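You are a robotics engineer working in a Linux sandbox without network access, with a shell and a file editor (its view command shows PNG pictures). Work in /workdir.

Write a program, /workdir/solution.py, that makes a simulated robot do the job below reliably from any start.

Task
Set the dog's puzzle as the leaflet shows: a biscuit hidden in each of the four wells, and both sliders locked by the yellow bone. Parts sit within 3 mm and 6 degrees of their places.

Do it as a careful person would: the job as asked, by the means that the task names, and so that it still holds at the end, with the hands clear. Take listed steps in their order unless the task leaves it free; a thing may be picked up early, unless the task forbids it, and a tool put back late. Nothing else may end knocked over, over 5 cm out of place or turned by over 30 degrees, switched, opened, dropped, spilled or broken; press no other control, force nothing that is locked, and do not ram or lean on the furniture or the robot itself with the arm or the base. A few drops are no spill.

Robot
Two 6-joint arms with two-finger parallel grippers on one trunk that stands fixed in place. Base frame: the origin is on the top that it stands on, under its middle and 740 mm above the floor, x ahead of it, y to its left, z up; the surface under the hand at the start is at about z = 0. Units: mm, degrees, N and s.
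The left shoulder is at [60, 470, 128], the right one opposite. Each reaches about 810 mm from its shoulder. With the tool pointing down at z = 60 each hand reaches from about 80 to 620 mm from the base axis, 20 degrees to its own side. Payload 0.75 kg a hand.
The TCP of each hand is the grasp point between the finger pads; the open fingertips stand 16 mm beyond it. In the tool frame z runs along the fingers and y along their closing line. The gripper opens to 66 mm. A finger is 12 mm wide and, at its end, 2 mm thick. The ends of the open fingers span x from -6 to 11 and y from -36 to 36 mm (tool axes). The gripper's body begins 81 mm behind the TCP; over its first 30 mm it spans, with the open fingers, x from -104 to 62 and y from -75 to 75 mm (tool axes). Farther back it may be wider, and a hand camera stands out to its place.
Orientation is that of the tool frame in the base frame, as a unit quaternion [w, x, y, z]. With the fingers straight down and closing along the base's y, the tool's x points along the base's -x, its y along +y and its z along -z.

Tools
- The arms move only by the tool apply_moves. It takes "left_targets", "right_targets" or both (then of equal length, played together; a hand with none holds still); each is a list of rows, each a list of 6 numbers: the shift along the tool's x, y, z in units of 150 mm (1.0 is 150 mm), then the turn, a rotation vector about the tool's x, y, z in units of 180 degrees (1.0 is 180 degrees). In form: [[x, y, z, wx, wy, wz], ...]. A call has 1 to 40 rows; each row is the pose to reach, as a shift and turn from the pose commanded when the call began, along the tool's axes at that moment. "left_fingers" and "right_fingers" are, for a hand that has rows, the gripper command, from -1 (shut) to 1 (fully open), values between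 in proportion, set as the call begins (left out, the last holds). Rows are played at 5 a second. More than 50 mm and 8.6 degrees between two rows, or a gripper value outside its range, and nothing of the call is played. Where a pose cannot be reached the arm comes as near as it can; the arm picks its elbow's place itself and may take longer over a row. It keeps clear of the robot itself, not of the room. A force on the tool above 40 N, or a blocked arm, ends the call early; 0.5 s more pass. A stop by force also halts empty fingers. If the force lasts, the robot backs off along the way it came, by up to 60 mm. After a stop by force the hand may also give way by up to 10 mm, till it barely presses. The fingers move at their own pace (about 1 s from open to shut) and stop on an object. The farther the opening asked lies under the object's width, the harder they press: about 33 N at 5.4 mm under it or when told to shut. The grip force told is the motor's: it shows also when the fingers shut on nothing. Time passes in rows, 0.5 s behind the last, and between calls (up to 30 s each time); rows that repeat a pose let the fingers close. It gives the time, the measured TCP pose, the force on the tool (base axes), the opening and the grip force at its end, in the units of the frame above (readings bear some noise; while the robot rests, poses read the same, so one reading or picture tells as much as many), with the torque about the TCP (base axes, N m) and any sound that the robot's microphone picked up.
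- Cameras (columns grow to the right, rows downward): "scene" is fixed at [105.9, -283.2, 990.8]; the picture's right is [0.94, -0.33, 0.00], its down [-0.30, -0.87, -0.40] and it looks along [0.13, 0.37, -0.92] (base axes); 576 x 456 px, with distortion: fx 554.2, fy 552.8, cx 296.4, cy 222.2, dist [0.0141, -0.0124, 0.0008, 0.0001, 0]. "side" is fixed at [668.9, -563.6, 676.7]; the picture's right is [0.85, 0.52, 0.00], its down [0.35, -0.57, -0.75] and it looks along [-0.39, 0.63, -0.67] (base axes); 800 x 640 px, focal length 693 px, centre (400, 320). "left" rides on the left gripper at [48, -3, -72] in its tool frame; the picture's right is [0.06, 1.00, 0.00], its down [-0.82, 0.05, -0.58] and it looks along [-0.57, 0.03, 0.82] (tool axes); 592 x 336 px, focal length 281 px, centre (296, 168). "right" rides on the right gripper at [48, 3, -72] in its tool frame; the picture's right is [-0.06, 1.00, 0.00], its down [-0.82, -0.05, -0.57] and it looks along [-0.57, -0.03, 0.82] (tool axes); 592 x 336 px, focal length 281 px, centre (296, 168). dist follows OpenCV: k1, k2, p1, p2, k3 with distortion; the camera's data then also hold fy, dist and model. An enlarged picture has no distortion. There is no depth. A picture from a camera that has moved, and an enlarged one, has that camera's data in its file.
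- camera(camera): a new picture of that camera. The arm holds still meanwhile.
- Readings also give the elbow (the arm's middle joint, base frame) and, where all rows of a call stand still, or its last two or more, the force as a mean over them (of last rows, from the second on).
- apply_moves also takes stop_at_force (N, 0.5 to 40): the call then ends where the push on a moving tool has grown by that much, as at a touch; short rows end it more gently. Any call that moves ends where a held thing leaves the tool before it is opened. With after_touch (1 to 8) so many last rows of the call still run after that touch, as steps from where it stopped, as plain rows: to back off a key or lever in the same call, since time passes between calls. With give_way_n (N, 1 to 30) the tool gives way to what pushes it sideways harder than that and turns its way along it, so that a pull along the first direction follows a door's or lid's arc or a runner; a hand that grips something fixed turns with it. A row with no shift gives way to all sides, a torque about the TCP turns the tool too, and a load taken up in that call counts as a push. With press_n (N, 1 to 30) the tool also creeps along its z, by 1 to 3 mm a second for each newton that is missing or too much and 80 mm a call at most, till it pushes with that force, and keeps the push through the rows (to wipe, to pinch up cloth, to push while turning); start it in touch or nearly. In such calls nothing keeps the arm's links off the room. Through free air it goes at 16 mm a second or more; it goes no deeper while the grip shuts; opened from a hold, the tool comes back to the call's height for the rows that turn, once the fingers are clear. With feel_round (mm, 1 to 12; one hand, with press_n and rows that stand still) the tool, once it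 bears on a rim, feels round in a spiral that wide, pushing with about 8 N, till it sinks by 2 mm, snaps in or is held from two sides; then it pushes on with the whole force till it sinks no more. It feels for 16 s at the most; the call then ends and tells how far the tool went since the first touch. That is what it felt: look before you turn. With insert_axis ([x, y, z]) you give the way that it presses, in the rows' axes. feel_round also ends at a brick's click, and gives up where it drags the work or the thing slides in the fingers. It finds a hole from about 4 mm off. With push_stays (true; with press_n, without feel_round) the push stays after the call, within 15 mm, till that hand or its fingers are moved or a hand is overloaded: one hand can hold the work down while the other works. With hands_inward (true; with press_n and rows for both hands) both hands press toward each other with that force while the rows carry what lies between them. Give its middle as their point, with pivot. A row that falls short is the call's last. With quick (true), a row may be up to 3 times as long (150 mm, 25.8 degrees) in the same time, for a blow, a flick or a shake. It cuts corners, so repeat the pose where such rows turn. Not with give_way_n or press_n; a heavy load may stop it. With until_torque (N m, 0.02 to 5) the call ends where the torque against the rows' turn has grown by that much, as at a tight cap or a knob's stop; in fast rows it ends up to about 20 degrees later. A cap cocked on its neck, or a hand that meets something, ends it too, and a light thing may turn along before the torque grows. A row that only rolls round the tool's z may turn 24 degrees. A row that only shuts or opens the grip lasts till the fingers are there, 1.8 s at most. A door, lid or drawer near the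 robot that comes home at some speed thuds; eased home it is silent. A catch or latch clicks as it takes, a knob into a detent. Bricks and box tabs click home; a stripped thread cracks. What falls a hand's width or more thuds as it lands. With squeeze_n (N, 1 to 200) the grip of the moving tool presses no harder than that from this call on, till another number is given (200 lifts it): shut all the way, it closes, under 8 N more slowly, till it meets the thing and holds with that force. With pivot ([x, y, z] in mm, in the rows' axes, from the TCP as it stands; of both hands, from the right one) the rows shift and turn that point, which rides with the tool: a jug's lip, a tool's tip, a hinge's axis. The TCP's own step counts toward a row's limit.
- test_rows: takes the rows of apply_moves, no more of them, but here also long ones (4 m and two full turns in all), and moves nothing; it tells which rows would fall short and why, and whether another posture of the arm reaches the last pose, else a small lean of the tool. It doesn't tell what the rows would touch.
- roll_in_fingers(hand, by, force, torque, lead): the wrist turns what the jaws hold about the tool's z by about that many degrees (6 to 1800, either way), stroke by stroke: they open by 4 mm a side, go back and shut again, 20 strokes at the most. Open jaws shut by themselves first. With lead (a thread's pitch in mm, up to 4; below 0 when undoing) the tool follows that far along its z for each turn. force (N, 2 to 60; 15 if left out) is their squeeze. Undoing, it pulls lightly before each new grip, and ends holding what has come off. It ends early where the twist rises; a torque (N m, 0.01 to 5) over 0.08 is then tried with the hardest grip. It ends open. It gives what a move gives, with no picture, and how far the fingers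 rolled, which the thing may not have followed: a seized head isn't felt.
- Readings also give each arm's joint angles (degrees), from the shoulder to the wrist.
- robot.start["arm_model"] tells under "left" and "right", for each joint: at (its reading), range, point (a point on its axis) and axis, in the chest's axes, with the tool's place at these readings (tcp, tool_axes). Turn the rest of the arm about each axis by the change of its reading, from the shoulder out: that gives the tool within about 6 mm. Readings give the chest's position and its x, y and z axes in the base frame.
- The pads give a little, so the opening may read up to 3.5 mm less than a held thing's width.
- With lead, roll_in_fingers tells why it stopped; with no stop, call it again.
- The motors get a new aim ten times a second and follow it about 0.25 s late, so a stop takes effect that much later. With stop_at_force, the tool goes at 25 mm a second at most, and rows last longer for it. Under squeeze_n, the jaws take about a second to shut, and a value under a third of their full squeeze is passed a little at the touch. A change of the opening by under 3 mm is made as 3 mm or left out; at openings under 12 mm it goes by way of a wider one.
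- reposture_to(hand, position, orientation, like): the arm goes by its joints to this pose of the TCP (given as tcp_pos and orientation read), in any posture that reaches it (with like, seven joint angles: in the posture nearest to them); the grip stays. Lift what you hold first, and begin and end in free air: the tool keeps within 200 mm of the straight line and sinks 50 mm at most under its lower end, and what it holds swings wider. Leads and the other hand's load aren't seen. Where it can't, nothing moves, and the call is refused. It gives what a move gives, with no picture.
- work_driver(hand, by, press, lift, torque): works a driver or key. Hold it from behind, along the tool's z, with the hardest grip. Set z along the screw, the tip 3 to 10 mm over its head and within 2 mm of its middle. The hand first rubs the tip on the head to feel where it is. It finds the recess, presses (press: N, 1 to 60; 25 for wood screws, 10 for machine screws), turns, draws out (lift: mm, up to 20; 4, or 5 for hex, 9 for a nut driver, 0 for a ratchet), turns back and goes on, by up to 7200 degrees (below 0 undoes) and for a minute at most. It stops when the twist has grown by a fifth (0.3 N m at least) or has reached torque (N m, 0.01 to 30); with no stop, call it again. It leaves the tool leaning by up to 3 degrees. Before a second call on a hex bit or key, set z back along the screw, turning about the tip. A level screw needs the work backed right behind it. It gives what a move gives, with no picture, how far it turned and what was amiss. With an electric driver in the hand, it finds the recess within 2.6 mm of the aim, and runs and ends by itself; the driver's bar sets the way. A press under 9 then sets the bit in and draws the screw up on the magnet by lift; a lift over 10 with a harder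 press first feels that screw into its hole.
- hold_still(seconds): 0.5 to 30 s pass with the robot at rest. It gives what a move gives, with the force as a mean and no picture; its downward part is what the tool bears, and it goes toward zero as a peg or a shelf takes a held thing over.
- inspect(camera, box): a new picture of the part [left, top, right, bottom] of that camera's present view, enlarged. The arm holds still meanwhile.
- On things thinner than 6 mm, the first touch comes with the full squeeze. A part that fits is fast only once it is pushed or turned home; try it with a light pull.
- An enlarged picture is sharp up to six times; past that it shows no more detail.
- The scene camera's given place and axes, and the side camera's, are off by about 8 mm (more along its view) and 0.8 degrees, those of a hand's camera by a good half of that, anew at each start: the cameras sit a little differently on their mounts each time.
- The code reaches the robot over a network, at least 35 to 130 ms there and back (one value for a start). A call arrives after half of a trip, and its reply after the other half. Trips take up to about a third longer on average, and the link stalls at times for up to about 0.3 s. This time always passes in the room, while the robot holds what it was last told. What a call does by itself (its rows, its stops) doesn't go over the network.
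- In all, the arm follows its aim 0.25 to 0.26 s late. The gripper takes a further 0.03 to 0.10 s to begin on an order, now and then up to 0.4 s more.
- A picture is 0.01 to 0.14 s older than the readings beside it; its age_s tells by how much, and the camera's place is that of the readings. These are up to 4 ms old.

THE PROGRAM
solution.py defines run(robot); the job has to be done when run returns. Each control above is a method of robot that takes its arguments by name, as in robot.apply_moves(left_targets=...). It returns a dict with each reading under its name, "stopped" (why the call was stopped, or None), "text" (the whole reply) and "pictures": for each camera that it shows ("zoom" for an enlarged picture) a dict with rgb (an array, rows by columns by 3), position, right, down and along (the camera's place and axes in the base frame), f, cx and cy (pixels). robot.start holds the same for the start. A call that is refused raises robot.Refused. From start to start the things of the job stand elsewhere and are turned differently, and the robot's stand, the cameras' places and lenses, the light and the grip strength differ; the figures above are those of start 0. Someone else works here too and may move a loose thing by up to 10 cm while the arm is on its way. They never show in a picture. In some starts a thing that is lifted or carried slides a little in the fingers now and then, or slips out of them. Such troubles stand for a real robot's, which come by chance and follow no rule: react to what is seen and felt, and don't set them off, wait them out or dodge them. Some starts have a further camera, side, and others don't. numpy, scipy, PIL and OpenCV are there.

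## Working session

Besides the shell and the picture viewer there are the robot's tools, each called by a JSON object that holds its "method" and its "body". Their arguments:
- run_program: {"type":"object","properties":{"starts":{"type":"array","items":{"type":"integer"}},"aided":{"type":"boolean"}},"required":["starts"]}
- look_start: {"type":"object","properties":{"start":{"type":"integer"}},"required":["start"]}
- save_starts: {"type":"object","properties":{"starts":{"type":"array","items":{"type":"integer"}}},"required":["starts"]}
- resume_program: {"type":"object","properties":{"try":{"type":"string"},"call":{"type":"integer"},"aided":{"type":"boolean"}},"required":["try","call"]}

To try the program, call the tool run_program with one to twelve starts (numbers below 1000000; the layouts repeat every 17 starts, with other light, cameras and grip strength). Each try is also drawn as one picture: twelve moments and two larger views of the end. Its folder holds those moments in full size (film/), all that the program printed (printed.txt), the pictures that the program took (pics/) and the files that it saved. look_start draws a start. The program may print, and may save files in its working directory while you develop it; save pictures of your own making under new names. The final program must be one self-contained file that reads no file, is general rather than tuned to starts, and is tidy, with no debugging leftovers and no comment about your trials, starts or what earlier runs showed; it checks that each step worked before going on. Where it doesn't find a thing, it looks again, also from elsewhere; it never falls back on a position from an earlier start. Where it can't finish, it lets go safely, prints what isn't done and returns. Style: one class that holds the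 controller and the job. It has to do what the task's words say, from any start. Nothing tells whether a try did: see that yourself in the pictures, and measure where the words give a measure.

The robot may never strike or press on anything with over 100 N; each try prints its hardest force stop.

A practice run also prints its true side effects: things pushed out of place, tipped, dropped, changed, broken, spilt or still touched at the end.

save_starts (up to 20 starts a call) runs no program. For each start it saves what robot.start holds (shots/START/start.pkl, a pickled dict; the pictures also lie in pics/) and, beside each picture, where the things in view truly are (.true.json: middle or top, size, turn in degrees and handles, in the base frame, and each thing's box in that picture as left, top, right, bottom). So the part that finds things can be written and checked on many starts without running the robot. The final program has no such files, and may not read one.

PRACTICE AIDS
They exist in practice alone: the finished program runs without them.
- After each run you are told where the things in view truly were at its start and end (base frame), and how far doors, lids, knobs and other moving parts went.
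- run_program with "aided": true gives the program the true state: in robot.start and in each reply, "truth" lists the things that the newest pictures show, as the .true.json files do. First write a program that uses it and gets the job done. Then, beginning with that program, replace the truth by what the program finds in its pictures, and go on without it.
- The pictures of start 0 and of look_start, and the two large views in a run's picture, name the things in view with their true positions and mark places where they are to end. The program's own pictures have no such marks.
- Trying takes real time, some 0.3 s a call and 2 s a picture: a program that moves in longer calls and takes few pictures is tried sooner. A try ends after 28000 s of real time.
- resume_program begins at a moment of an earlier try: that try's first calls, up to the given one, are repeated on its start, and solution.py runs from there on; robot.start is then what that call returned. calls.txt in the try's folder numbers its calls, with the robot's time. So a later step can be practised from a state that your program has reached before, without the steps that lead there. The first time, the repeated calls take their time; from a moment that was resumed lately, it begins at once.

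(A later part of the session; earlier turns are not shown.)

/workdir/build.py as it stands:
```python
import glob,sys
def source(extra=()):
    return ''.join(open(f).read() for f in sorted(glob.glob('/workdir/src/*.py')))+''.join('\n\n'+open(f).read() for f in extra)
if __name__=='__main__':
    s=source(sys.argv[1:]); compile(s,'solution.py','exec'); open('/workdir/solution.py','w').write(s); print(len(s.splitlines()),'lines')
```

```bash
cd /workdir && cat src/f_job.py
```

```text
    # ------------------------------------------------------------ planning

    def strain(self, arm, tool, opening, ignore=None):
        """How awkward a pose is to work in and to come down to; infinite where it can't be done."""
        above, joints = raised(tool, 40), joints_for(arm, tool)
        if not (within_reach(arm, tool, joints) and within_reach(arm, above, joints_for(arm, above))):
            return np.inf
        room = self.room(tool, opening, ignore)
        if room < 0:
            return np.inf
        from_body = (post_distance(transform(tool, OPEN_HAND[:, :3]), self.body) - OPEN_HAND[:, 3]).min()
        excess = [(stretch(arm, tool) - 0.8) / 0.06, (abs(joints[5]) - 120 * DEG) / (20 * DEG),
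                  abs(joints[3]) / (40 * DEG), (8 - room) / 4, (32 - from_body) / 5]
        return np.square(np.maximum(excess, 0)).sum()

    def strains(self, arm, kind, frames, gap, ignore=None):
        """The strain of handling a part at all these poses, for each yaw and lean; setbacks shuffle the choice."""
        table = np.full((len(YAWS), len(LEANS)), np.inf)
        for i, j in np.ndindex(table.shape):
            if thickness(kind, YAWS[i]):
                opening = np.clip(thickness(kind, YAWS[i]) + gap, 0, FULL_OPENING)
                grip = grip_pose(kind, YAWS[i], LEANS[j])
                table[i, j] = max(self.strain(arm, frame @ grip, opening, ignore) for frame in frames)
        return table + (LEANS / (22 * DEG)) ** 2 + self.setbacks * self.chance.random(table.shape)

    def plan(self, kind, places):
        """The easiest way to get a loose part to one of the places: straight, or first to a spot between the arms."""
        stray = next((part for part in self.loose if part.kind is kind and not standing(part)), None)
        parts = [stray] if stray else [part for part in self.loose if part.kind is kind]
        picks = [(arm, part, self.strains(arm, kind, [part.pose], 22, part)) for arm in self.arms for part in parts]
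        puts = [(arm, place, self.strains(arm, kind, [self.board @ place.entry], 8, stray))
                for arm in self.arms for place in places]
        options = [paired(arm, part, pick, place, put) for arm, part, pick in picks
                   for other, place, put in puts if other is arm]
        best = min(options, key=lambda option: option.cost)
        if best.cost > 13:
            arm, part, pick = min(picks, key=lambda entry: entry[2].min())
            other, _, put = min(puts, key=lambda entry: entry[2].min())
            for spot in self.spots([arm, other], kind, part):
                relay = paired(arm, part, pick, None, self.strains(arm, kind, [spot], 16, part))
                relay.spot = spot
                relay.cost += put.min() + self.strains(other, kind, [spot], 22, part).min() + 8
                best = min(best, relay, key=lambda option: option.cost)
        if best.cost == np.inf:
            for part in parts:
                self.forget(part)
            raise RuntimeError(f'neither hand can bring a {kind.name} to its place')
        return best

    def plan_touch(self, kind, frames, ignore, cost=0):
        """The hand, and its pose in a part's frame, for working with shut fingers where it would hold the part."""
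        tables = [self.strains(arm, kind, [self.board @ frame for frame in frames], -FULL_OPENING, ignore)
                  + 3 * arm.parked + cost for arm in self.arms]
        k, i, j = np.unravel_index(np.argmin(tables), np.shape(tables))
        if tables[k][i, j] == np.inf:
            raise RuntimeError(f'neither hand gets at the {kind.name}')
        return self.arms[k], grip_pose(kind, YAWS[i], LEANS[j])

    def spots(self, arms, kind, ignore=None):
        """Free spots on the table that these arms reach with most ease."""
        points = grid(np.arange(130, 480, 20), np.arange(-300, 301, 20), (0,))
        posts = [(*part.pose[:2, 3], part.kind.radius, 100) for part in self.loose if part is not ignore]
        room = np.minimum(post_distance(points, posts + [(0, 0, 90, 100)]), board_distance(points, self.board))
        if self.leaflet:
            room = np.minimum(room, leaflet_distance(points, self.leaflet.pose) - 40)
        room -= kind.radius
        far = np.max([np.linalg.norm(points[:, :2] - arm.shoulder[:2], axis=1) for arm in arms], axis=0)
        cost = np.where(room > 12, abs(far - 380) - 1.5 * np.minimum(room, 35), np.inf)
        return [pose(points[i]) for i in np.argsort(cost)[:9:3] if cost[i] < np.inf]

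    def best_turn(self, arm, frame, period, grip):
        """Of the turns about z by whole periods, the one at which the load is easiest to hold at frame."""
        turns = [pose(turn=Z * yaw) for yaw in np.arange(0, 359 * DEG, period or YAWS[1])]
        costs = [self.strain(arm, frame @ turn @ inverse(grip), arm.held.span + 8) for turn in turns]
        if min(costs) == np.inf:
            raise RuntimeError(f'the {arm.side} hand cannot put the {arm.held.kind.name} there as it holds it')
        return turns[np.argmin(costs)]

    def lookout(self, arm, tool, point, ahead=18.0):
        """The tool, turned the same, drawn back into free air with a point in the clear middle of its camera's view."""
        def freedom(frame):
            return min(self.lowest(arm, frame), CRUISE), min(self.room(frame, FULL_OPENING, load=arm.held), CLEARANCE)

        return max((drawn_in(arm, pose(point - transform(tool, (shift - ahead, 0, depth))) @ tool)
                    for shift, depth in grid((0, -15, 15), range(90, 200, 10))), key=freedom)

    def lookout_past_load(self, arm, goal):
        """A free lookout near the goal from which the load leaves enough of the board in sight."""
        def merit(tool):
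            view = altered(arm.held.view, frame=tool @ arm.mount)
            edges = (sample(view.hidden, project(view, self.board, BOARD_EDGES[:, :3]), 1) == 0).sum()
            room = self.room(tool, arm.opening, load=arm.held)
            return within_reach(arm, tool, joints_for(arm, tool)), min(room, CLEARANCE / 2), min(edges, 260)

        tool, point = self.holding(arm, goal), transform(self.board, goal[:3, 3])
        return max((self.lookout(arm, tool, point, ahead) for ahead in (10, 35, 60, 85)), key=merit)

    # ------------------------------------------------------------ taking hold

    def refit(self, view, part, reach):
        """Fits a loose part once more, from close by."""
        kind, start, spread = part.kind, part.pose, 0.7 * stray_spread(part.kind)
        if standing(part):
            start, spread = levelled(part.pose), spread_of(10, 0.8, 0.3, 10 if kind.period else 0.1)
        elif kind is BISCUIT:
            view = without_wood(view, self.board)
        fit = fit_part(self.singled_out(view, kind, part.pose, part), kind, start, spread, reach, self.board)
        if not convincing(fit, 0.6):
            self.forget(part)
            raise RuntimeError(f'the {kind.name} is no longer where it was')
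        part.pose = fit.pose

    def pick(self, plan):
        arm, part, kind = plan.arm, plan.part, plan.part.kind
        grip, planned, span = grip_pose(kind, plan.yaw, plan.lean), part.pose, thickness(kind, plan.yaw)
        self.set_fingers(arm, FULL_OPENING)
        self.travel(arm, self.lookout(arm, planned @ grip, transform(planned, Z * kind.height / 2)))
        view = self.look(arm)
        if not standing(part):
            self.track_board(arm, view, search=False)
            self.refit(view, part, 7)
        elif part not in self.notice(view):
            self.forget(part)
            self.disproved.append(part)
            raise RuntimeError(f'the {kind.name} is not where it was')
        turn = heading(inverse(planned) @ part.pose)
        part.pose = part.pose @ pose(turn=-Z * (kind.period * round(turn / kind.period) if kind.period else turn))
        if np.linalg.norm(difference(planned, part.pose)[3:]) > 15 * DEG or \
                self.strain(arm, part.pose @ grip, min(span + 16, FULL_OPENING), part) == np.inf:
            raise RuntimeError(f'the {kind.name} needs another grip')
        self.travel(arm, raised(part.pose @ grip, kind.height + 12 - kind.tips), 16)
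        self.refit(self.look(arm), part, 5)
        self.set_fingers(arm, min(span + 22, FULL_OPENING))
        self.settle(arm, raised(part.pose @ grip, kind.height + 12 - kind.tips), 3, 6)
        self.glide(arm, part.pose @ grip, 7)
        self.refit(self.look(arm), part, 3)
        self.settle(arm, part.pose @ grip, 1.2, 1.3)
        self.set_fingers(arm, 0, kind.squeeze)
        if not span - 6 < arm.opening < span + 3:
            raise RuntimeError(f'the fingers missed the {kind.name}')
        view = self.look(arm)
        self.refit(view, part, 3)
        self.forget(part)
        view.hidden = grown(robot_pixels(self.without(view, [(part.pose, kind.solids)])), 3)
        arm.held = Record(kind=kind, grip=inverse(arm.tool) @ part.pose, meant=inverse(grip), span=arm.opening,
                          view=view)

    def check_grip(self, arm, view):
        """Sees how the part now sits in the fingers."""
        held, frame = arm.held, arm.tool @ arm.held.grip
        if arm.opening < held.span - 6:
            raise RuntimeError(f'the {held.kind.name} has slipped out')
        if held.kind is BISCUIT:
            fit = fit_biscuit(view, self.board, [frame], spread_of(0.15, 0.15, 0.2, 0.01), (2, 2))
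            if fit.share < 0.7:
                starts = [arm.tool @ pose(shift) @ held.grip for shift in grid(range(-6, 7, 2), (0,), range(-2, 9, 2))]
                fit = fit_biscuit(view, self.board, starts, spread_of(0.7, 0.7, 3, 0.01), (4, 2, 2))
                if fit.share < 0.85:
                    return
        else:
            view, turn = self.singled_out(view, held.kind, frame), 1 if held.kind.period else 0.01
            fit = fit_held_part(view, held.kind, frame, spread_of(0.5, 0.5, 0.7, 0.7 * turn), 1, self.board)
            for reach in (2.5, 7):
                if fit.share < 0.8:
                    wider = fit_held_part(view, held.kind, frame, spread_of(4, 4, 8, 8 * turn), reach, self.board)
                    fit = wider if wider.share > fit.share + 0.08 else fit
            if not convincing(fit, 0.7):
                raise RuntimeError(f'the {held.kind.name} has shifted in the fingers')
        held.grip = inverse(arm.tool) @ fit.pose

    def check_load(self, arm):
        """Looks at the load and the board; gives the load's pose in the board's frame."""
        view = self.look(arm)
        self.check_grip(arm, view)
        self.track_board(arm, view, search=False)
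        return inverse(self.board) @ arm.tool @ arm.held.grip

    # ------------------------------------------------------------ putting down

    def holding(self, arm, frame):
        """The tool's pose that has its load at a pose in the board's frame."""
        return self.board @ frame @ inverse(arm.held.grip)

    def let_go(self, arm, gap):
        held, arm.held = arm.held, None
        self.set_fingers(arm, min(held.span + gap, FULL_OPENING), held.kind.squeeze)

    def set_down(self, arm, spot):
        """Lowers the load till it touches the table; one that has turned in the fingers rights itself there."""
        tool = spot @ self.best_turn(arm, spot, 0, arm.held.meant) @ inverse(arm.held.meant)
        self.travel(arm, raised(tool, CRUISE), 28)
        with suppress(RuntimeError):
            self.check_grip(arm, self.look(arm))
        tool = raised(tool, -self.lowest(arm, tool))
        self.glide(arm, raised(tool, 12), 12)
        self.glide(arm, tool, 4, -2 * Z)
        self.loose.append(Part(arm.held.kind, levelled(arm.tool @ arm.held.grip)))
        self.let_go(arm, 16)

    def carry(self, arm, entry):
        """Brings the load to where the hand sees the board past it; gives the load's goal in the board's frame."""
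        for _ in range(3):
            goal = entry @ self.best_turn(arm, self.board @ entry, arm.held.kind.period, arm.held.grip)
            planned = self.holding(arm, goal)
            self.travel(arm, self.lookout_past_load(arm, goal), 28)
            view = self.look(arm)
            self.check_grip(arm, view)
            if not self.track_board(arm, view):
                raise RuntimeError('the board is out of sight')
            change = difference(planned, self.holding(arm, goal))
            if np.linalg.norm(change[:3]) < 12 and np.linalg.norm(change[3:]) < 6 * DEG:
                return goal
        raise RuntimeError('the board or the load keeps shifting')

    def align(self, arm, frame, flat, height):
        """Brings the load to a pose in the air over the board, by sight."""
        self.travel(arm, self.holding(arm, raised(frame, 8)), 14)
        for attempt in range(4):
            self.settle(arm, self.holding(arm, frame), flat if attempt else 3, height, arm.held.grip[:3, 3])
            miss = difference(self.check_load(arm), frame)
            if near_enough(miss / 1.3, flat, height):
                return

    def lower_biscuit(self, arm, goal):
        """Lets a biscuit as far into its well as the fingers can follow."""
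        self.align(arm, raised(goal, 4), 1.0, 3)
        while self.room(self.holding(arm, raised(goal, -1)), arm.held.span + 7) > -0.7 and goal[2, 3] > WELL_FLOOR + 2:
            goal = raised(goal, -1)
        deepest = self.holding(arm, goal)
        self.glide(arm, deepest, 4)
        for _ in range(3):
            tool = self.holding(arm, goal)
            self.settle(arm, raised(tool, deepest[2, 3] - tool[2, 3]), 1.0, 1.5, arm.held.grip[:3, 3])
            if apart(self.check_load(arm), goal) < 1.3:
                break

    def insert(self, arm, goal):
        """Sets the load into its recess; a side that stays up on the rim goes in first the next time."""
        held, high = arm.held, 0 * Z
        for _ in range(4):
            at = self.slip_in(arm, goal, high)
            if at[2, 3] < FLOOR + 3.5 and tilt(at) < 5.5 * DEG:
                return
            high = -unit(at[:3, 2] * (1, 1, 0))
            self.rise(arm, RAIL_TOP + 15)
            if np.linalg.norm(difference(held.meant, held.grip)[3:]) > 18 * DEG or \
                    self.strain(arm, self.holding(arm, goal), held.span + 8) == np.inf:
                break
        raise RuntimeError(f'the {held.kind.name} does not go in')

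    def slip_in(self, arm, goal, first):
        """Puts in a low corner of the load, slides it to the walls and lays the load flat; gives where it then is."""
        kind = arm.held.kind
        ways = turned(((1, 0),), count=8) if kind is ROUND_COVER else grid((1, -1), (1, -1), (0,))
        rim = (RAIL_TOP if kind is SLIDER or kind is BONE else BOARD_TOP) - FLOOR

        def slanted(way, shift, height, share=1.0):
            frame = pose(turn=np.cross(Z, unit(way)) * SLANT * share) @ goal
            frame[:3, 3] = goal[:3, 3] + way * shift + Z * height
            return frame

        def ease(way):
            tool = self.holding(arm, slanted(way, -ASIDE, rim + 8))
            joints = joints_for(arm, tool)
            lean = np.pi - tilt(tool)
            return (not within_reach(arm, tool, joints)) + stretch(arm, tool) + 0.05 * lean - 0.2 * way @ first

        way = min(ways, key=ease)
        self.align(arm, slanted(way, -ASIDE, rim + 8), 1.0, 3)
        stages = [(-ASIDE, 6.5, 1), (2.5, 5.5, 1), (2.0, 3, 1), (1.0, 0, 0)]
        if kind is SLIDER or kind is BONE:
            stages[:1] = [(-ASIDE, 11.5, 1), (2.5 * X - ASIDE * Y, 10.5, 1), (1.5 * X - ASIDE * Y, 6.5, 1)]
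        for shift, height, share in stages:
            self.glide(arm, self.holding(arm, slanted(way, shift, height, share)), 4, -3 * Z)
        return self.check_load(arm)

    def sighted(self, view, place, frame):
        """The pose, in the board's frame, of a part that lies flat at about frame; None if the view shows none."""
        kind = place.kind
        view = self.singled_out(view, kind, self.board @ frame, place.part)
        if kind is BISCUIT:
            fit = fit_biscuit_in_well(view, self.board, frame)
            at = inverse(self.board) @ fit.pose
            inside = fit.match > 0.2 or apart(at, frame) < 4.3
            return at if inside and fit.share > 0.76 and fit.count >= 20 else None
        spread, starts = spread_of(0.7, 0.3, 0.3, 1 if kind.period else 0.1), [frame]
        if kind is SLIDER:
            spread[0], starts = 3.7, [blend(place.entry, place.rest, step / 11) for step in range(-1, 12)]
        fit = max((fit_part(view, kind, self.board @ start, spread, 2.5, self.board) for start in starts),
                  key=lambda fit: (fit.hug + fit.share) * min(fit.count, 30))
        at, miss = inverse(self.board) @ fit.pose, difference(self.board @ frame, fit.pose)
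        sunk = fit.afloat < 12 or kind is SLIDER and abs(at[0, 3]) > 5
        shown = max(fit.hug, fit.share) > 0.65 and fit.count >= 20
        return at if shown and sunk and abs(miss[1]) < 2.2 and abs(miss[2]) < 1.5 else None

    def confirm(self, place, frame, first_views=()):
        """Makes sure that a part lies in the board at about frame, looking from other sides if need be."""
        for arm, view in chain(first_views, self.views_of(transform(self.board, frame[:3, 3]), (0, 60, -60))):
            at = self.sighted(view, place, frame) if self.track_board(arm, view) else None
            if at is not None:
                return at
        place.part = None
        raise RuntimeError(f'the {place.name} does not lie in its place')

    def inspect(self, arm, place, frame):
        """Draws the hand back from a part that it has left at about frame, and sees where the part lies."""
        place.part = Part(place.kind, frame)
        self.rise(arm, CRUISE)
        self.set_fingers(arm, FULL_OPENING)
        point = transform(self.board, frame[:3, 3] + Z * place.kind.height / 2)
        self.travel(arm, self.lookout(arm, arm.tool, point), 20)
        place.part.pose = self.confirm(place, frame, [(arm, self.look(arm))])

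    def ready_to_hide(self, place):
        """Whether the biscuit that is to go under a part still lies near the middle of its well."""
        below = next(other for other in self.places if apart(other.rest, place.rest) < 1)
        if below is not place and all(apart(at, self.board @ below.rest) > 48 for _, at in self.things()):
            below.part.pose = self.confirm(below, below.rest)
        return below is place or done(below)

    def centre(self, place):
        """Draws a biscuit toward the middle of its well with the tips of the shut fingers."""
        place.nudges += 1
        frame, way = place.part.pose, 0.75 * (place.rest - place.part.pose)[:3, 3]
        arm, grip = self.plan_touch(BISCUIT, [raised(place.rest, BISCUIT.height - BISCUIT.tips)], None)
        tool = self.board @ place.rest @ grip
        corner = np.array([2.7 + 5 * np.clip(-8 * tool[2, 0], -1, 1), 0, FINGERTIP])

        def touching(height):
            point = transform(self.board, frame[:3, 3] - 0.9 * way + Z * (BISCUIT.height + height))
            return pose(point - transform(tool, corner)) @ tool

        self.approach_board(arm, touching(0))
        self.travel(arm, touching(24), 14)
        self.settle(arm, touching(22), 2, 4)
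        self.glide(arm, touching(4), 6)
        self.settle(arm, touching(4), 1.5, 2)
        self.glide(arm, touching(-1), 3, -2 * Z)
        lead = arm.lead.copy()
        self.settle(arm, pose(self.board[:3, :3] @ way - 0.7 * Z) @ arm.tool, 0.8, 2.5)
        arm.lead = lead
        self.glide(arm, raised(arm.tool, 22), 6)
        self.inspect(arm, place, place.rest)

    def approach_board(self, arm, tool):
        """Takes a fresh look at the board from over a pose of the tool, then shuts the fingers."""
        self.set_fingers(arm, FULL_OPENING)
        self.travel(arm, self.lookout(arm, tool, transform(tool, FINGERTIP * Z)))
        if not self.track_board(arm, self.look(arm)):
            raise RuntimeError('the board is out of sight')
        self.set_fingers(arm, 0)

    def push(self, place):
        """Pushes a slider along the channel to its end, by its knob, with shut fingers."""
        slider, way = place.part, np.sign(place.rest[0, 3])
        start, end = (pose((x, CHANNEL_Y, FLOOR)) for x in (slider.pose[0, 3] - 27 * way, place.rest[0, 3] - 15 * way))
        arm, grip = self.plan_touch(SLIDER, [start, end], slider, 2 * np.sin(2 * YAWS[:, None]) ** 2)
        self.approach_board(arm, self.board @ start @ grip)
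        self.travel(arm, self.board @ raised(start, 26) @ grip, 14)
        self.settle(arm, self.board @ raised(start, 24) @ grip, 2, 4)
        self.glide(arm, self.board @ start @ grip, 7)
        self.settle(arm, self.board @ start @ grip, 2.5, 2.5)
        for share in (0.4, 0.7, 1):
            before, tool = self.board, self.board @ blend(start, end, share) @ grip
            self.glide(arm, tool, 6)
            seen = self.track_board(arm, self.look(arm), search=False)
            if not seen or apart(before, self.board) > 4 or apart(arm.tool, tool) > 6:
                break
        else:
            self.settle(arm, self.board @ end @ grip, 1.8, 4)
        self.glide(arm, pose(self.board[:3, :3] @ (-5 * way, 0, 12)) @ arm.tool, 7)
        self.inspect(arm, place, place.rest)
        if not done(place):
            raise RuntimeError(f'the {place.name} has stopped short')

    def bring(self, places):
        """Takes a loose part to one of some places of its kind, or at least nearer."""
        kind = places[0].kind
        plan = self.plan(kind, places)
        arm, place = plan.arm, plan.place
        self.pick(plan)
        if place is None:
            self.set_down(arm, plan.spot)
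            return
        goal = self.carry(arm, place.entry)
        if kind is BISCUIT:
            self.lower_biscuit(arm, goal)
        else:
            self.insert(arm, goal)
        self.let_go(arm, 7 if kind is BISCUIT else 12)
        self.inspect(arm, place, place.rest if kind is BISCUIT else place.entry)

    # ------------------------------------------------------------ the job

    def take_step(self, place):
        kind = place.kind
        if kind is BISCUIT and place.part:
            self.centre(place)
        elif place.part:
            place.part.pose = self.confirm(place, place.part.pose)
            if not done(place) and self.ready_to_hide(place):
                self.push(place)
        elif self.missing(kind):
            self.survey()
            if self.missing(kind):
                self.search(kind)
        elif kind is BISCUIT:
            self.bring([other for other in self.undone() if other.kind is BISCUIT and not other.part])
        elif kind is SLIDER or self.ready_to_hide(place):
            self.bring([place])

    def review(self):
        """Looks once more at the parts that lie on top; one that no view shows in its place is not done."""
        for place in self.places:
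            if place.kind is not BISCUIT and place.kind is not SLIDER:
                self.confirm(place, place.rest)

    def free_hands(self):
        """After a setback: stands any load on the table, opens the fingers and lifts them clear."""
        for arm in self.arms:
            if arm.held:
                self.set_fingers(arm, 0, arm.held.kind.squeeze)
                arm.held = arm.held if arm.opening > arm.held.span - 6 else None
            if not arm.held and not arm.parked:
                self.set_fingers(arm, min(arm.opening + 8, FULL_OPENING))
            self.rise(arm, CRUISE)
            if arm.halted:
                self.restate_aim(arm)
            if arm.held:
                spots = self.spots([arm], arm.held.kind)
                self.set_down(arm, spots[self.setbacks % len(spots)])
                self.rise(arm, CRUISE)

    def attempt(self, step, *arguments):
        """Runs a step from free hands; tells whether it went through."""
        try:
            if self.shaken:
                self.free_hands()
            self.shaken = False
            step(*arguments)
        except Exception as setback:
            print(f'Setback: {setback}')
            self.setbacks += PATIENCE // 2 if isinstance(setback, LookupError) else 1
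            self.shaken = True
        return not self.shaken

    def run(self):
        while self.setbacks < PATIENCE and not self.attempt(self.prepare):
            pass
        most = 0
        while self.setbacks < PATIENCE:
            undone = self.undone()
            if len(self.places) - len(undone) > most:
                most, self.setbacks = len(self.places) - len(undone), 0
            if undone:
                self.attempt(self.take_step, undone[0])
            elif self.attempt(self.review):
                break
        for arm in self.arms * 3:
            if not arm.parked:
                self.attempt(self.park, arm)
        undone = ', '.join(place.name for place in self.undone())
        print(f'Not done: {undone}.' if undone else 'The puzzle is set.')


def done(place):
    """Whether a place has its part; the oftener a biscuit was nudged, the farther off the middle it may lie."""
    if place.part is None:
        return False
    if place.kind is SLIDER:
        return abs(place.part.pose[0, 3]) > SLIDER_X - 1
    return place.kind is not BISCUIT or apart(place.part.pose, place.rest) < 1.5 + 0.1 * place.nudges ** 2


def convincing(fit, share):
    """Whether a part's fit lies on enough edges, or else covers the part's colour closely."""
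    return fit.share >= share and max(fit.match, fit.hug) > 0.7 or fit.share > 0.35 and fit.match > 0.86


def standing(part):
    """Whether a loose part stands upright on the table."""
    return tilt(part.pose) < 4 * DEG and part.pose[2, 3] < 12


def grip_pose(kind, yaw, lean):
    """The tool's pose in the frame of a part that it takes."""
    return pointing_down(Z * kind.hold, yaw, lean) @ pose((-1.7, 0, kind.hold - kind.tips - FINGERTIP))


def paired(arm, part, pick, place, put):
    """The best grip for taking a part and putting it down, turned in any way that suits the place."""
    shifts = range(0, len(YAWS), round(part.kind.period / YAWS[1]) if place and part.kind.period else 1)
    costs = np.array([pick + np.roll(put, -shift, axis=0) for shift in shifts])
    _, i, j = np.unravel_index(costs.argmin(), costs.shape)
    return Record(arm=arm, part=part, place=place, yaw=YAWS[i], lean=LEANS[j], cost=costs.min())


def run(robot):
    PuzzleSetter(robot).run()
```

```bash
cd /workdir && cat src/e_control.py
```

```text
# ---------------------------------------------------------------- the controller and the job

YAWS = np.arange(24) * 15 * DEG
LEANS = np.array([0, 10, -10, 20, -20, 30]) * DEG
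SLANT, ASIDE = 7 * DEG, 4.5
CRUISE, CLEARANCE = 72.0, 20.0
PATIENCE = 10
SWEEP = grid((380, 220, 60), (-300, -130, 130, 300), (0,))


class PuzzleSetter:
    """A step that meets with a setback raises RuntimeError; the hand then lets go and the step begins anew."""

    def __init__(self, robot):
        self.robot = robot
        self.arms = [arm_of(robot.start, side) for side in ('left', 'right')]
        self.cameras = {name: Record(table=table_colour(picture), frame=camera_pose(picture))
                        for name, picture in robot.start['pictures'].items() if name in ('scene', 'side')}
        self.body = [(0, 0, 50, 60), (0, 0, 36, 400)]
        self.body += [(*arm.shoulder[:2], *size) for arm in self.arms for size in ((105, 25), (78, 190))]
        self.board = self.leaflet = None
        self.loose, self.disproved, self.places = [], [], leaflet_places()
        self.setbacks, self.shaken, self.chance = 0, False, np.random.default_rng(0)
        for arm in self.arms:
            arm.table = table_colour(robot.start['pictures'][arm.side])
            self.take_readings(arm, robot.start)
            arm.aim = arm.joints + USUAL_LEAD.mean(0)

    @property
    def placed(self):
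        return [place.part for place in self.places if place.part]

    def things(self, but=None):
        """Kind and pose of each part that lies open on the table or the board."""
        on_top = [part for part in self.placed if part.kind is not BISCUIT]
        return [(part.kind, part.pose) for part in self.loose if part is not but] + \
            [(part.kind, self.board @ part.pose) for part in on_top if part is not but]

    def missing(self, kind):
        """How many parts of a kind are not accounted for."""
        known = self.loose + self.placed + [arm.held for arm in self.arms if arm.held]
        return kind.count - sum(part.kind is kind for part in known)

    def undone(self):
        return [place for place in self.places if not done(place)]

    # ------------------------------------------------------------ moving

    def take_readings(self, arm, reply):
        arm.opening = reply[arm.side + '_width']
        self.locate(arm, pose_of_quaternion(reply[arm.side + '_tcp_pos'], reply[arm.side + '_orientation']))

    def locate(self, arm, read):
        arm.joints = joints_of(arm, read)
        arm.tool = true_tool(arm, arm.joints, arm.errors)

    def send(self, arm, aims, **options):
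        """Plays joint aims as rows."""
        steps = [step for before, aim in zip([arm.aim] + aims, aims) for step in short_steps(arm, before, aim)]
        for first in range(0, len(steps), 40):
            batch, start = steps[first:first + 40], tool_of(arm, arm.aim)
            rows = [(difference(start, tool_of(arm, aim)) / np.repeat((150, np.pi), 3)).tolist() for aim in batch]
            try:
                reply = self.robot.apply_moves(**{arm.side + '_targets': rows}, **options)
            except self.robot.Refused as refusal:
                raise RuntimeError(f'a move was refused: {refusal}') from refusal
            self.take_readings(arm, reply)
            arm.aim, arm.parked = batch[-1], False
            if reply['stopped'] or 'out of reach' in reply['text']:
                last_played = min(batch, key=lambda aim: abs(aim - arm.joints).sum())
                arm.aim, arm.halted = arm.joints.copy() if reply['stopped'] else last_played, True
                raise RuntimeError(f'the {arm.side} hand was stopped: {reply["stopped"] or "out of reach"}')

    def restate_aim(self, arm):
        """Commands the arm's pose outright, since a stop leaves in doubt from where the rows count."""
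        arm.aim = arm.joints + arm.lead.mean(0)
        tool = tool_of(arm, arm.aim)
        with suppress(self.robot.Refused):
            self.take_readings(arm, self.robot.reposture_to(
                hand=arm.side, position=tool[:3, 3].tolist(), orientation=quaternion_of(tool).tolist(),
                like=np.insert(arm.aim / DEG, 2, 0).tolist()))
        arm.halted = False

    def set_fingers(self, arm, opening, squeeze=200):
        command = float(np.clip(2 * opening / FULL_OPENING - 1, -1, 1))
        self.send(arm, [arm.aim], squeeze_n=squeeze, **{arm.side + '_fingers': command})
        for _ in range(4):
            before = arm.opening
            if abs(before - opening) < 1.5:
                break
            self.send(arm, [arm.aim])
            if abs(arm.opening - before) < 0.3:
                break

    def follow(self, arm, path, force=None):
        """Takes the joints along a path, aiming ahead by what their friction needs; force is for work in touch."""
        path, joints = np.array(path), np.arange(6)
        moving = abs(path - arm.joints).max(0) > LEAST_TURN
        forward, before, aims, push = path[-1] > arm.joints, arm.joints, [], 0
        if force is not None:
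            push = force @ jacobian_of(arm, path[-1], tool_of(arm, path[-1])[:3, 3])[:3] / STIFFNESS
            moving |= abs(push) > LEAST_TURN
        for point in path:
            forward = np.where(abs(point - before) > 0.1 * LEAST_TURN, point > before, forward)
            aims.append(np.where(moving, point + arm.lead[forward.astype(int), joints] + push, arm.aim))
            before = point
        self.send(arm, aims + aims[-1:])
        if force is None:
            change = np.clip(arm.aim - arm.joints - arm.lead[forward.astype(int), joints], -DEG, DEG) * moving
            arm.lead += change * np.where(np.array([~forward, forward]), 0.8, 0.3)
            arm.lead = np.clip(arm.lead, USUAL_LEAD - 2.5 * DEG, USUAL_LEAD + 2.5 * DEG)
            arm.lead[1] = np.maximum(arm.lead[1], arm.lead[0] + 0.5 * (USUAL_LEAD[1] - USUAL_LEAD[0]))

    def glide(self, arm, tool, pace=25.0, force=None):
        goal = joints_for(arm, tool)
        if stretch(arm, tool) > 0.992 or abs(goal[5] - arm.joints[5]) > np.pi or (abs(goal) > 174 * DEG).any():
            raise RuntimeError(f'the {arm.side} hand cannot reach that far')
        self.follow(arm, course(arm, arm.joints, goal, pace), force)

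    def settle(self, arm, tool, flat, height, point=FINGERTIP * Z):
        """Brings a point of the tool to within flat and height of its place, sparing the sticky shoulder if it can."""
        goal = transform(tool, point)
        for _ in range(8):
            here = transform(arm.tool, point)
            miss = np.r_[goal - here, rotation_vector(tool[:3, :3] @ arm.tool[:3, :3].T)]
            if near_enough(miss, flat, height):
                return
            if np.linalg.norm(miss[:3]) > 7 or np.linalg.norm(miss[3:]) > 2.5 * DEG:
                self.glide(arm, tool, 10)
                continue
            weights = np.array([1, 1, 0.6, 40, 40, 60])
            slopes = np.vstack([jacobian_of(arm, arm.joints, here) * weights[:, None], np.diag([3, 120, 15, 8, 5, 3])])
            turn = np.linalg.lstsq(slopes, np.r_[miss * weights, np.zeros(6)], rcond=None)[0]
            self.follow(arm, [arm.joints + turn / 2, arm.joints + turn])
        if np.linalg.norm(goal - transform(arm.tool, point)) > 8:
            raise RuntimeError(f'the {arm.side} hand does not get to its place')

    def room(self, tool, opening, ignore=None, load=None):
        """By how much a gripper and its load clear everything but the ignored part, beyond what they need."""
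        local = hand_points(opening)
        if load:
            rim = transform(load.grip, turned(((load.kind.radius, 0),), count=8))
            local = np.vstack([local, np.c_[rim, np.full(len(rim), 2)]])
        points = transform(tool, local[:, :3])
        posts = [(*at[:2, 3], radius, at[2, 3] + height)
                 for kind, at in self.things(ignore) for radius, height in kind.posts]
        distance = np.minimum(post_distance(points, self.body + posts), points[:, 2] + 12 * (local[:, 3] < 4))
        if self.board is not None:
            distance = np.minimum(distance, board_distance(points, self.board))
        if self.leaflet:
            distance = np.minimum(distance, leaflet_distance(points, self.leaflet.pose))
        return (distance - local[:, 3]).min()

    def lowest(self, arm, tool):
        """The height of the fingertips, or of the foot of their load."""
        points = transform(arm.held.grip, np.vstack(arm.held.kind.solids)) if arm.held else FINGERTIP * Z[None]
        return transform(tool, points)[:, 2].min()

    def rise(self, arm, height):
        """Goes straight up till nothing of the hand or its load is lower than height."""
        lift = height - self.lowest(arm, arm.tool)
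        if lift > 8:
            self.glide(arm, drawn_in(arm, raised(arm.tool, lift)), 18)

    def travel(self, arm, tool, pace=36.0):
        """Goes over everything to a pose in free air, by way of the middle of the arm's range if need be."""
        for other in self.arms:
            if other is not arm and not other.parked and arm.parked is not None:
                self.park(other)
        self.rise(arm, CRUISE)
        start, end = arm.joints, joints_for(arm, tool)
        routes = [[]]
        for lift in (25, 50, 80):
            over = [joints_for(arm, drawn_in(arm, raised(frame, lift))) for frame in (arm.tool, tool)]
            routes += [over[1:], over[:1], over]
        bearings = [-(start[0] + share * (end[0] - start[0])) for share in (0.5, 0.2, 0.8)]
        for radius, height, bearing in grid((400, 300), (150, 210), bearings + [-np.sign(arm.shoulder[1]) * 50 * DEG]):
            point = np.r_[arm.shoulder[:2] + radius * np.array([np.cos(bearing), np.sin(bearing)]), height]
            middle = joints_for(arm, pointing_down(point, bearing))
            routes.append([np.r_[middle[:5], joints[5]] for joints in (start, end)])
        ends = np.array([arm.tool[:3, 3], tool[:3, 3]])
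        at_ends = np.array([self.room(frame, arm.opening, load=arm.held) for frame in (arm.tool, tool)])
        best = None
        for route in routes:
            stops = [start] + route + [end]
            path = [joints for a, b in zip(stops, stops[1:]) for joints in course(arm, a, b, pace)]
            frames = [true_tool(arm, joints, arm.errors) for joints in path]
            rooms = np.array([self.room(frame, arm.opening, load=arm.held) for frame in frames])
            needs = [min(CLEARANCE, *(at_ends + 0.3 * np.linalg.norm(ends - frame[:3, 3], axis=1))) for frame in frames]
            margin = (rooms - needs).min() + 3
            if best is None or margin > best[0] + 2 or margin > 0:
                best = (margin, rooms.min(), path)
            if margin > 0:
                break
        if best[1] < min(0, *at_ends) - 4:
            raise RuntimeError(f'the {arm.side} hand finds no free way')
        self.follow(arm, best[2])

    def park(self, arm, bearing=8 * DEG):
        bearing *= np.sign(arm.shoulder[1])
        point = arm.shoulder + (200 * np.cos(bearing), 200 * np.sin(bearing), 135)
        arm.parked = None
        self.travel(arm, pointing_down(point, bearing))
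        arm.parked = True

    # ------------------------------------------------------------ looking

    def look(self, arm):
        picture = self.robot.camera(camera=arm.side)['pictures'][arm.side]
        self.locate(arm, camera_pose(picture) @ inverse(arm.given_mount))
        view = view_of(picture, arm.table, arm.tool @ arm.mount)
        view.hidden = silhouette(view, arm.tool, [finger_solid(arm.opening, side) for side in (1, -1)])
        return view

    def without(self, view, things):
        """The view with some things, each a pose and its solids, counted as hidden."""
        hidden = view.hidden.copy()
        for frame, solids in things:
            if min(transform(inverse(view.frame) @ frame, solid)[:, 2].max() for solid in solids) > 0:
                hidden |= grown(silhouette(view, frame, solids), 1)
        return altered(view, hidden=hidden)

    def on_board(self):
        return [(self.board @ part.pose, part.kind.solids) for part in self.placed if part.kind is not BISCUIT]

    def singled_out(self, view, kind, frame, but=None):
        """The view without the things that stand before a part at frame or may be mistaken for it."""
        own, hidden = grown(silhouette(view, frame, kind.solids), 1), view.hidden.copy()
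        for other, at in self.things(but):
            before = np.linalg.norm(at[:3, 3] - view.frame[:3, 3]) < np.linalg.norm(frame[:3, 3] - view.frame[:3, 3])
            if (before or other is kind) and apart(at, frame) < 120:
                shown = grown(silhouette(view, at, other.solids), 3) & colour_mask(view, other)
                hidden |= shown & (own == 0) if other is kind else shown
        view = altered(view, hidden=hidden)
        return self.without(view, [(self.board, [BOARD_SOLID])]) if kind is BISCUIT and frame[2, 3] < 4 else view

    def measure_mount(self, arm):
        """Finds how the hand's camera sits, from the outline of the fingers against the table."""
        fits = []
        for bearing in (8, -15, 30):
            self.park(arm, bearing * DEG)
            self.set_fingers(arm, FULL_OPENING)
            self.send(arm, [arm.aim] * 3)
            picture = self.robot.camera(camera=arm.side)['pictures'][arm.side]
            arm.given_mount = inverse(tool_of(arm, arm.joints)) @ camera_pose(picture)
            fits.append(fit_mount(view_of(picture, arm.table, arm.given_mount), arm.opening))
            if fits[-1].share > 0.85:
                break
        arm.mount = inverse(max(fits, key=lambda fit: fit.share).pose) @ arm.given_mount

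    def track_board(self, arm, view, search=True):
        """Updates the board's pose from a hand's view; tells whether the view shows it well enough."""
        load = [(arm.tool @ arm.held.grip, arm.held.kind.solids)] if arm.held else []
        for spread, reaches, least in ((spread_of(2, 0.7, 0.25, 1), (6, 4, 3, 2, 2), 0.8),
                                       (spread_of(8, 1, 0.3, 4), (20, 14, 9, 6, 4, 2, 2), 0.68)):
            fit = fit_board(self.without(view, load + self.on_board()), levelled(self.board), spread, reaches)
            if fit.share > least and fit.count > 50:
                break
        else:
            fit = search and find_board(self.without(view, load), self.board[:3, 3], 120, spread_of(30, 1, 0.3, 8))
            if not fit or fit.share < 0.68 or fit.count < 120:
                return False
        self.board = fit.pose
        return True

    def notice(self, view, close=True):
        """Updates the list of loose parts from a view, and gives those that it shows."""
        fixed = [(self.board, [BOARD_SOLID])] + self.on_board()
        view = self.without(view, fixed + ([(self.leaflet.pose, [LEAFLET_SOLID])] if self.leaflet else []))
        bare = ((view.saturation < 0.14) & (robot_pixels(view) == 0)).astype(np.uint8)
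        shown = []
        for kind in KINDS:
            known = [part for part in self.loose if part.kind is kind]
            disproved = [part for part in self.disproved if part.kind is kind and not close]
            for fit in find_parts(view, kind, 1 if close else 4):
                if any(apart(part.pose, fit.pose) < 15 for part in disproved):
                    continue
                part = next((part for part in known if apart(part.pose, fit.pose) < 22), None)
                if part is None:
                    part = Part(kind, fit.pose)
                    self.loose.append(part)
                part.pose = fit.pose
                shown.append(part)
            for part in known:
                if part not in shown and sample(bare, project(view, part.pose, turned(((7, 8),), count=6))).all():
                    self.forget(part)
            mine = sorted((part for part in self.loose if part.kind is kind), key=shown.__contains__)
            for part in mine[:max(0, -self.missing(kind))]:
                self.forget(part)
        return shown

    def forget(self, part):
        self.loose = [other for other in self.loose if other is not part]

    def fixed_view(self, name):
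        camera = self.cameras[name]
        return view_of(self.robot.camera(camera=name)['pictures'][name], camera.table, camera.frame)

    def survey(self, register=False):
        """Looks over the table with the arms parked; register sets the fixed cameras by the board's known pose."""
        for arm in self.arms:
            if not arm.parked:
                self.park(arm)
        for name in sorted(self.cameras, reverse=True):
            camera, view = self.cameras[name], self.fixed_view(name)
            fit = find_board(view, np.array([280.0, 0.0]), 400, spread_of(30, 15, 1, 5))
            if fit and fit.count > 250:
                gap = difference(fit.pose, self.board) if register else np.full(6, np.inf)
                if np.hypot(gap[0], gap[1]) > 50 or abs(gap[5]) > 4 * DEG:
                    self.board = levelled(fit.pose)
                view.frame = camera.frame = levelled(self.board) @ inverse(fit.pose) @ view.frame
            leaflet = find_leaflet(view)
            if leaflet.score > (0.9 * self.leaflet.score if self.leaflet else 0.65):
                self.leaflet = leaflet
            if self.board is not None:
                self.notice(view, close=False)

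    def viewpoint(self, arm, point, roll, distance=125, lean=0.0, ahead=8.0):
        """A free tool pose that brings a point into the clear part of the hand camera's view, or as near as may be."""
        bearing = np.arctan2(*(point - arm.shoulder)[1::-1])
        tool = pointing_down(point, bearing + roll, lean)
        tool = tool @ pose((ahead, 0, -distance))
        for _ in range(40):
            if within_reach(arm, tool, joints_for(arm, tool)) and stretch(arm, tool) < 0.93 and \
                    self.room(tool, FULL_OPENING) > 25:
                return tool
            tool[:3, 3] += 10 * unit(arm.shoulder + (250, 0, 80) - tool[:3, 3])
        return None

    def views_of(self, point, rolls=(0,)):
        """Yields a hand and its view of a point, from each of these sides that a hand gets to."""
        for roll in rolls:
            tools = [(arm, self.viewpoint(arm, point, roll * DEG)) for arm in self.arms]
            tools = [(arm, tool) for arm, tool in tools if tool is not None]
            if tools:
                arm, tool = min(tools, key=lambda entry: apart(entry[1], pose(point)) + 40 * entry[0].parked)
                self.travel(arm, tool)
                self.set_fingers(arm, FULL_OPENING)
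                yield arm, self.look(arm)

    def unexplained(self, view, kind):
        """The view without the leaflet and the known parts of a kind."""
        things = [(at, other.solids) for other, at in self.things() if other is kind]
        return self.without(view, things + ([(self.leaflet.pose, [LEAFLET_SOLID])] if self.leaflet else []))

    def search(self, kind):
        """Looks with the hands for the missing parts of a kind: on the board, where their colour shows, all round."""
        points = [transform(self.board, (x, y, BOARD_TOP)) for x, y in grid((-50, 50), (CHANNEL_Y, 45))]
        points += [place for name in self.cameras
                   for _, place in blobs(self.unexplained(self.fixed_view(name), kind), kind, FLOOR / 2)]
        points += list(SWEEP)
        for index, point in enumerate(points):
            if any(np.linalg.norm(point[:2] - other[:2]) < 40 for other in points[:index]):
                continue
            for arm, view in self.views_of(point, (0, 50)):
                on_board = self.track_board(arm, view, search=False)
                self.notice(view)
                for place in self.undone():
                    if on_board and place.kind is kind is BISCUIT and not place.part and self.missing(kind):
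                        at = self.sighted(view, place, place.rest)
                        place.part = None if at is None else Part(kind, at)
                fit = self.missing(kind) and find_stray(self.unexplained(view, kind), kind, self.board)
                if fit:
                    self.loose.append(Part(kind, fit.pose))
                if not self.missing(kind):
                    return
        raise LookupError(f'a {kind.name} is not to be found')

    def search_board(self):
        for point in SWEEP:
            for _, view in self.views_of(point):
                fit = find_board(view, point, 160, spread_of(30, 15, 4, 8))
                if fit and fit.share > 0.8 and fit.count > 150:
                    self.board = levelled(fit.pose)
                    return
        raise LookupError('the board is not to be found')

    def calibrate(self):
        """Finds the errors in both arms' readings by looking at the board from several sides."""
        sightings, start = [], self.board
        for arm in self.arms:
            for roll, distance, lean in ((-70, 125, 5), (0, 170, 18), (70, 125, 5), (0, 110, -5), (-30, 150, 25)):
                if sum(other is arm for other, _, _ in sightings) >= 3:
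                    break
                tool = self.viewpoint(arm, transform(self.board, BOARD_TOP * Z), roll * DEG, distance, lean * DEG, -15)
                if tool is None:
                    continue
                self.travel(arm, tool)
                fit = find_board(self.look(arm), self.board[:3, 3], 130, spread_of(30, 15, 4, 8))
                if fit and fit.share > 0.8 and fit.count > 150:
                    fit.pose = inverse(arm.tool) @ fit.pose
                    sightings.append((arm, arm.joints, fit))
                    errors, self.board = calibrated(self.arms, sightings, start)
                    for each, own in zip(self.arms, errors):
                        each.errors = own
                        self.locate(each, tool_of(each, each.joints))
        if not all(any(other is arm for other, _, _ in sightings) for arm in self.arms):
            self.board = None
            raise RuntimeError('a hand did not get to see the board')

    def prepare(self):
        for arm in self.arms:
            self.measure_mount(arm)
        self.survey()
        if self.board is None:
            self.search_board()
        self.calibrate()
        self.survey(register=True)
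```

```bash
cd /workdir && cat dev/debug.py && python3 build.py dev/debug.py
```

```text
import pickle, traceback, time, functools
_LOG=[]; _CALLS=[0]; _T=[0]; _TRUTH=[None]
def _f(v,n=1): return '['+' '.join(f'{x:.{n}f}' for x in np.ravel(v))+']'
def _show(d): return _f(np.r_[d[:3],d[3:]/DEG])
def _say(*a):
    _TXT.append(f'{_CALLS[0]:4d} {_T[0]:6.1f} '+' '.join(str(x) for x in a))
_TXT=[]
class _Proxy:
    def __init__(s,r): s._r=r; s.start=r.start; s.Refused=r.Refused; _TRUTH[0]=r.start.get('truth')
    def __getattr__(s,n):
        def call(**k):
            try: r=getattr(s._r,n)(**k)
            except s.Refused as e: _say('NOTE REFUSED',n,e); raise
            _CALLS[0]+=1; _T[0]=r.get('t',_T[0])
            if r.get('pictures') and r.get('truth'): _TRUTH[0]=r['truth']
            if 'out of reach' in r.get('text',''): _say('NOTE SHORT',[v for q,v in r.items() if 'out of reach' in q])
            if r.get('stopped'): _say('STOPPED',r['stopped'],'|',r['text'][:600].replace('\n',' / '))
            return r
        return call
def _wrap(name,after=None,before=None):
    old=getattr(PuzzleSetter,name)
    def new(s,*a,**k):
        if before: before(s,*a,**k)
        try: r=old(s,*a,**k)
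        except Exception as e:
            if not hasattr(e,'said'): e.said=1; _say('SETBACK in',name,':',e,'' if type(e) in (RuntimeError,LookupError) else traceback.format_exc()[-700:].replace('\n','/'))
            raise
        if after: after(s,r,*a,**k)
        return r
    setattr(PuzzleSetter,name,new)
_wrap('check_load',lambda s,at,arm:_say('    load at',_f(at[:3,3]),'tilt %.1f'%(tilt(at)/DEG),'lead',_f((arm.aim-arm.joints)/DEG)))
_wrap('glide',lambda s,r,arm,tool,pace=25,force=None:force is not None and arm.held and _say('    stage miss',_f(transform(arm.tool,FINGERTIP*Z)-transform(tool,FINGERTIP*Z))))
def _keep(s,view,arm):
    _LOG.append(dict(call=_CALLS[0],side=arm.side,frame=view.frame,tool=arm.tool,opening=arm.opening,table=arm.table,board=s.board,held=arm.held and (arm.held.kind.name,arm.held.grip),placed=[(p.kind.name,p.pose) for p in s.placed],loose=[(p.kind.name,p.pose) for p in s.loose]))
_wrap('look',_keep)
_wrap('plan',lambda s,p,*a:_say('PLAN',p.part.kind.name,p.arm.side,_f(p.part.pose[:2,3],0),'->',_f((p.place.rest if p.place else p.spot)[:2,3],0),'RELAY'*(p.place is None),'yaw %.0f lean %.0f cost %.1f'%(p.yaw/DEG,p.lean/DEG,p.cost)))
_wrap('pick',lambda s,r,p:_say('  picked span',p.arm.opening,'grip err',_show(difference(inverse(grip_pose(p.part.kind,p.yaw,p.lean)),p.arm.held.grip))))
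_S=[0]
_wrap('settle',lambda s,r,arm,tool,flat,h,point=FINGERTIP*Z:_say('    settle',r,_CALLS[0]-_S[0],'calls miss',_f(transform(arm.tool,point)-transform(tool,point)),_f(rotation_vector(arm.tool[:3,:3]@tool[:3,:3].T)/DEG)),lambda *a,**k:_S.__setitem__(0,_CALLS[0]))
_wrap('glide',lambda s,r,arm,tool,pace=25,force=None:force is None and _say('      glide',pace,'miss',_f(transform(arm.tool,FINGERTIP*Z)-transform(tool,FINGERTIP*Z)),'stretch %.2f'%stretch(arm,tool)))
_G=[0]
_wrap('check_grip',lambda s,r,arm,view:arm.held and _say('    grip change',_show(difference(_G[0],arm.held.grip)),arm.opening),lambda s,arm,view:_G.__setitem__(0,arm.held.grip))
_B=[0]
_wrap('track_board',lambda s,r,*a,**k:_say('    board',r,_show(difference(_B[0],s.board))),lambda s,*a,**k:_B.__setitem__(0,levelled(s.board)))
_wrap('calibrate',lambda s,r:[_say('CAL',a.side,_f(a.errors[:6]/DEG),_show(a.errors[6:])) for a in s.arms])
_wrap('survey',lambda s,r,**k:_say('SURVEY board',s.board is not None and _f([*s.board[:2,3],heading(s.board)/DEG]),'leaflet',s.leaflet and _f([*s.leaflet.pose[:2,3],heading(s.leaflet.pose)/DEG,s.leaflet.score]),[p.kind.name[:2]+_f(p.pose[:2,3],0) for p in s.loose]))
_wrap('travel',lambda s,r,arm,tool,pace=36:_say('      travel',pace,'miss',_f(transform(arm.tool,FINGERTIP*Z)-transform(tool,FINGERTIP*Z)),'low %.0f stretch %.2f'%(s.lowest(arm,arm.tool),stretch(arm,tool))))
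def _true_on_board(kind,frame):
    T=_TRUTH[0] or []
    T=T['things'] if isinstance(T,dict) else T
    b=[t for t in T if 'board' in t['name']]
    if not b: return None
    B=pose((*b[0]['centre'][:2],0),Z*b[0]['yaw']*DEG)
    c=[(transform(inverse(B),t['centre'])-frame[:3,3]-Z*t['size'][2]/2,t) for t in T if kind.name.split()[0] in t['name']]
    if not c: return None
    d,t=min(c,key=lambda e:np.linalg.norm(e[0])); return _f(d)+' tilt %s yaw %.0f'%(t['tilt'],wrapped((t['yaw']-b[0]['yaw'])*DEG,kind.period or 0.01)/DEG)
_FITS=[]
def _sighted(s,at,view,place,frame):
    kind=place.kind; fit=max(_FITS,key=lambda f:(getattr(f,'hug',0)+f.share)*min(f.count,30))
    _say('  INSPECT',kind.name,at is not None,'share %.2f n %d hug %.2f afloat %d'%(fit.share,fit.count,getattr(fit,'hug',0),getattr(fit,'afloat',0)),_show(difference(s.board@frame,fit.pose)),'true',_true_on_board(kind,frame))
_wrap('sighted',_sighted,lambda *a:_FITS.clear())
_fw=fit_biscuit_in_well
def fit_biscuit_in_well(*a):
    _FITS.append(_fw(*a)); return _FITS[-1]
for _n in ('take_step','free_hands','align','insert','bring','carry','push','inspect','set_down','lower_biscuit','centre','review','search','prepare'):
    if hasattr(PuzzleSetter,_n): _wrap(_n)
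_wrap('centre',lambda s,r,place:_say('NOTE centred to',_f((place.part.pose-place.rest)[:2,3])),lambda s,place:_say('NOTE centre from',_f((place.part.pose-place.rest)[:2,3])))
_wrap('search',None,lambda s,kind:_say('NOTE search',kind.name))
_wrap('review',None,lambda s:_say('REVIEW'))
_fm=fit_mount
def fit_mount(view,opening):
    f=_fm(view,opening); _say('NOTE'*int(f.share<.85),'mount share %.2f'%f.share); return f
_cal=calibrated
def calibrated(arms,sightings,board):
    _say('  sighting',sightings[-1][0].side,'share %.2f n %d'%(sightings[-1][2].share,sightings[-1][2].count)); return _cal(arms,sightings,board)
_fp=fit_part
def fit_part(view,kind,start,spread,reach,board=None):
    f=_fp(view,kind,start,spread,reach,board); _FITS.append(f)
    if spread[0]<30 and spread[0]!=7 and spread[2]!=0.3: _say('      fit',kind.name,'share %.2f n %d match %.2f seen %.2f'%(f.share,f.count,f.match,f.seen),_show(difference(start,f.pose)))
    return f
_fbi=fit_biscuit
def fit_biscuit(view,board,starts,spread,reaches):
    f=_fbi(view,board,starts,spread,reaches); _say('      fitbis',len(starts),'share %.2f n %d'%(f.share,f.count)); return f
_fs=find_stray
def find_stray(view,kind,board):
    f=_fs(view,kind,board); _say('NOTE stray',kind.name,f and (_f(f.pose[:3,3]),'tilt %.0f share %.2f match %.2f hug %.2f'%(tilt(f.pose)/DEG,f.share,f.match,f.hug)),'true',_true_on_board(kind,inverse(board)@f.pose) if f else ''); return f
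_fb=fit_board
def fit_board(view,start,spread,reaches):
    f=_fb(view,start,spread,reaches)
    if spread[0]<30: _say('      boardfit share %.2f n %d'%(f.share,f.count),_show(np.sqrt(np.diag(f.doubt))))
    return f
_LEAD=[np.zeros(6),np.zeros(6)]
def _leads(s,r,arm,*a,**k):
    d=(arm.lead-USUAL_LEAD)/DEG; _LEAD[0]=np.minimum(_LEAD[0],d.min(0)); _LEAD[1]=np.maximum(_LEAD[1],d.max(0))
_wrap('follow',_leads)
_run=run
def run(robot):
    t=time.process_time()
    proxy=_Proxy(robot)
    try: _run(proxy)
    except Exception: print(traceback.format_exc()[-1500:])
    if _TRUTH[0]:
        proxy.camera(camera='scene')
        want=[(SLIDER,(-SLIDER_X,CHANNEL_Y)),(SLIDER,(SLIDER_X,CHANNEL_Y)),(BONE,(0,CHANNEL_Y)),(ROUND_COVER,ROUND_AT),(SQUARE_COVER,SQUARE_AT)]
        _say('BISC',' | '.join(str(_true_on_board(BISCUIT,pose((*a,9)))) for a in WELLS))
        _say('FINAL',' | '.join(k.name[:2]+str(_true_on_board(k,pose((*a,FLOOR)))) for k,a in want))
    _say('leads',_f(_LEAD[0]),_f(_LEAD[1]))
    _say('END cpu %.0f'%(time.process_time()-t)); print(_TXT[-1])
    open('trace.txt','w').write('\n'.join(_TXT)+'\n'); pickle.dump(_LOG,open('looks.pkl','wb'))
_wrap('restate_aim',lambda s,r,arm:_say('NOTE restated; lead',_f((arm.aim-arm.joints)/DEG),'moved',_show(difference(_G[0],arm.tool))),lambda s,arm:_G.__setitem__(0,arm.tool))
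1893 lines
```

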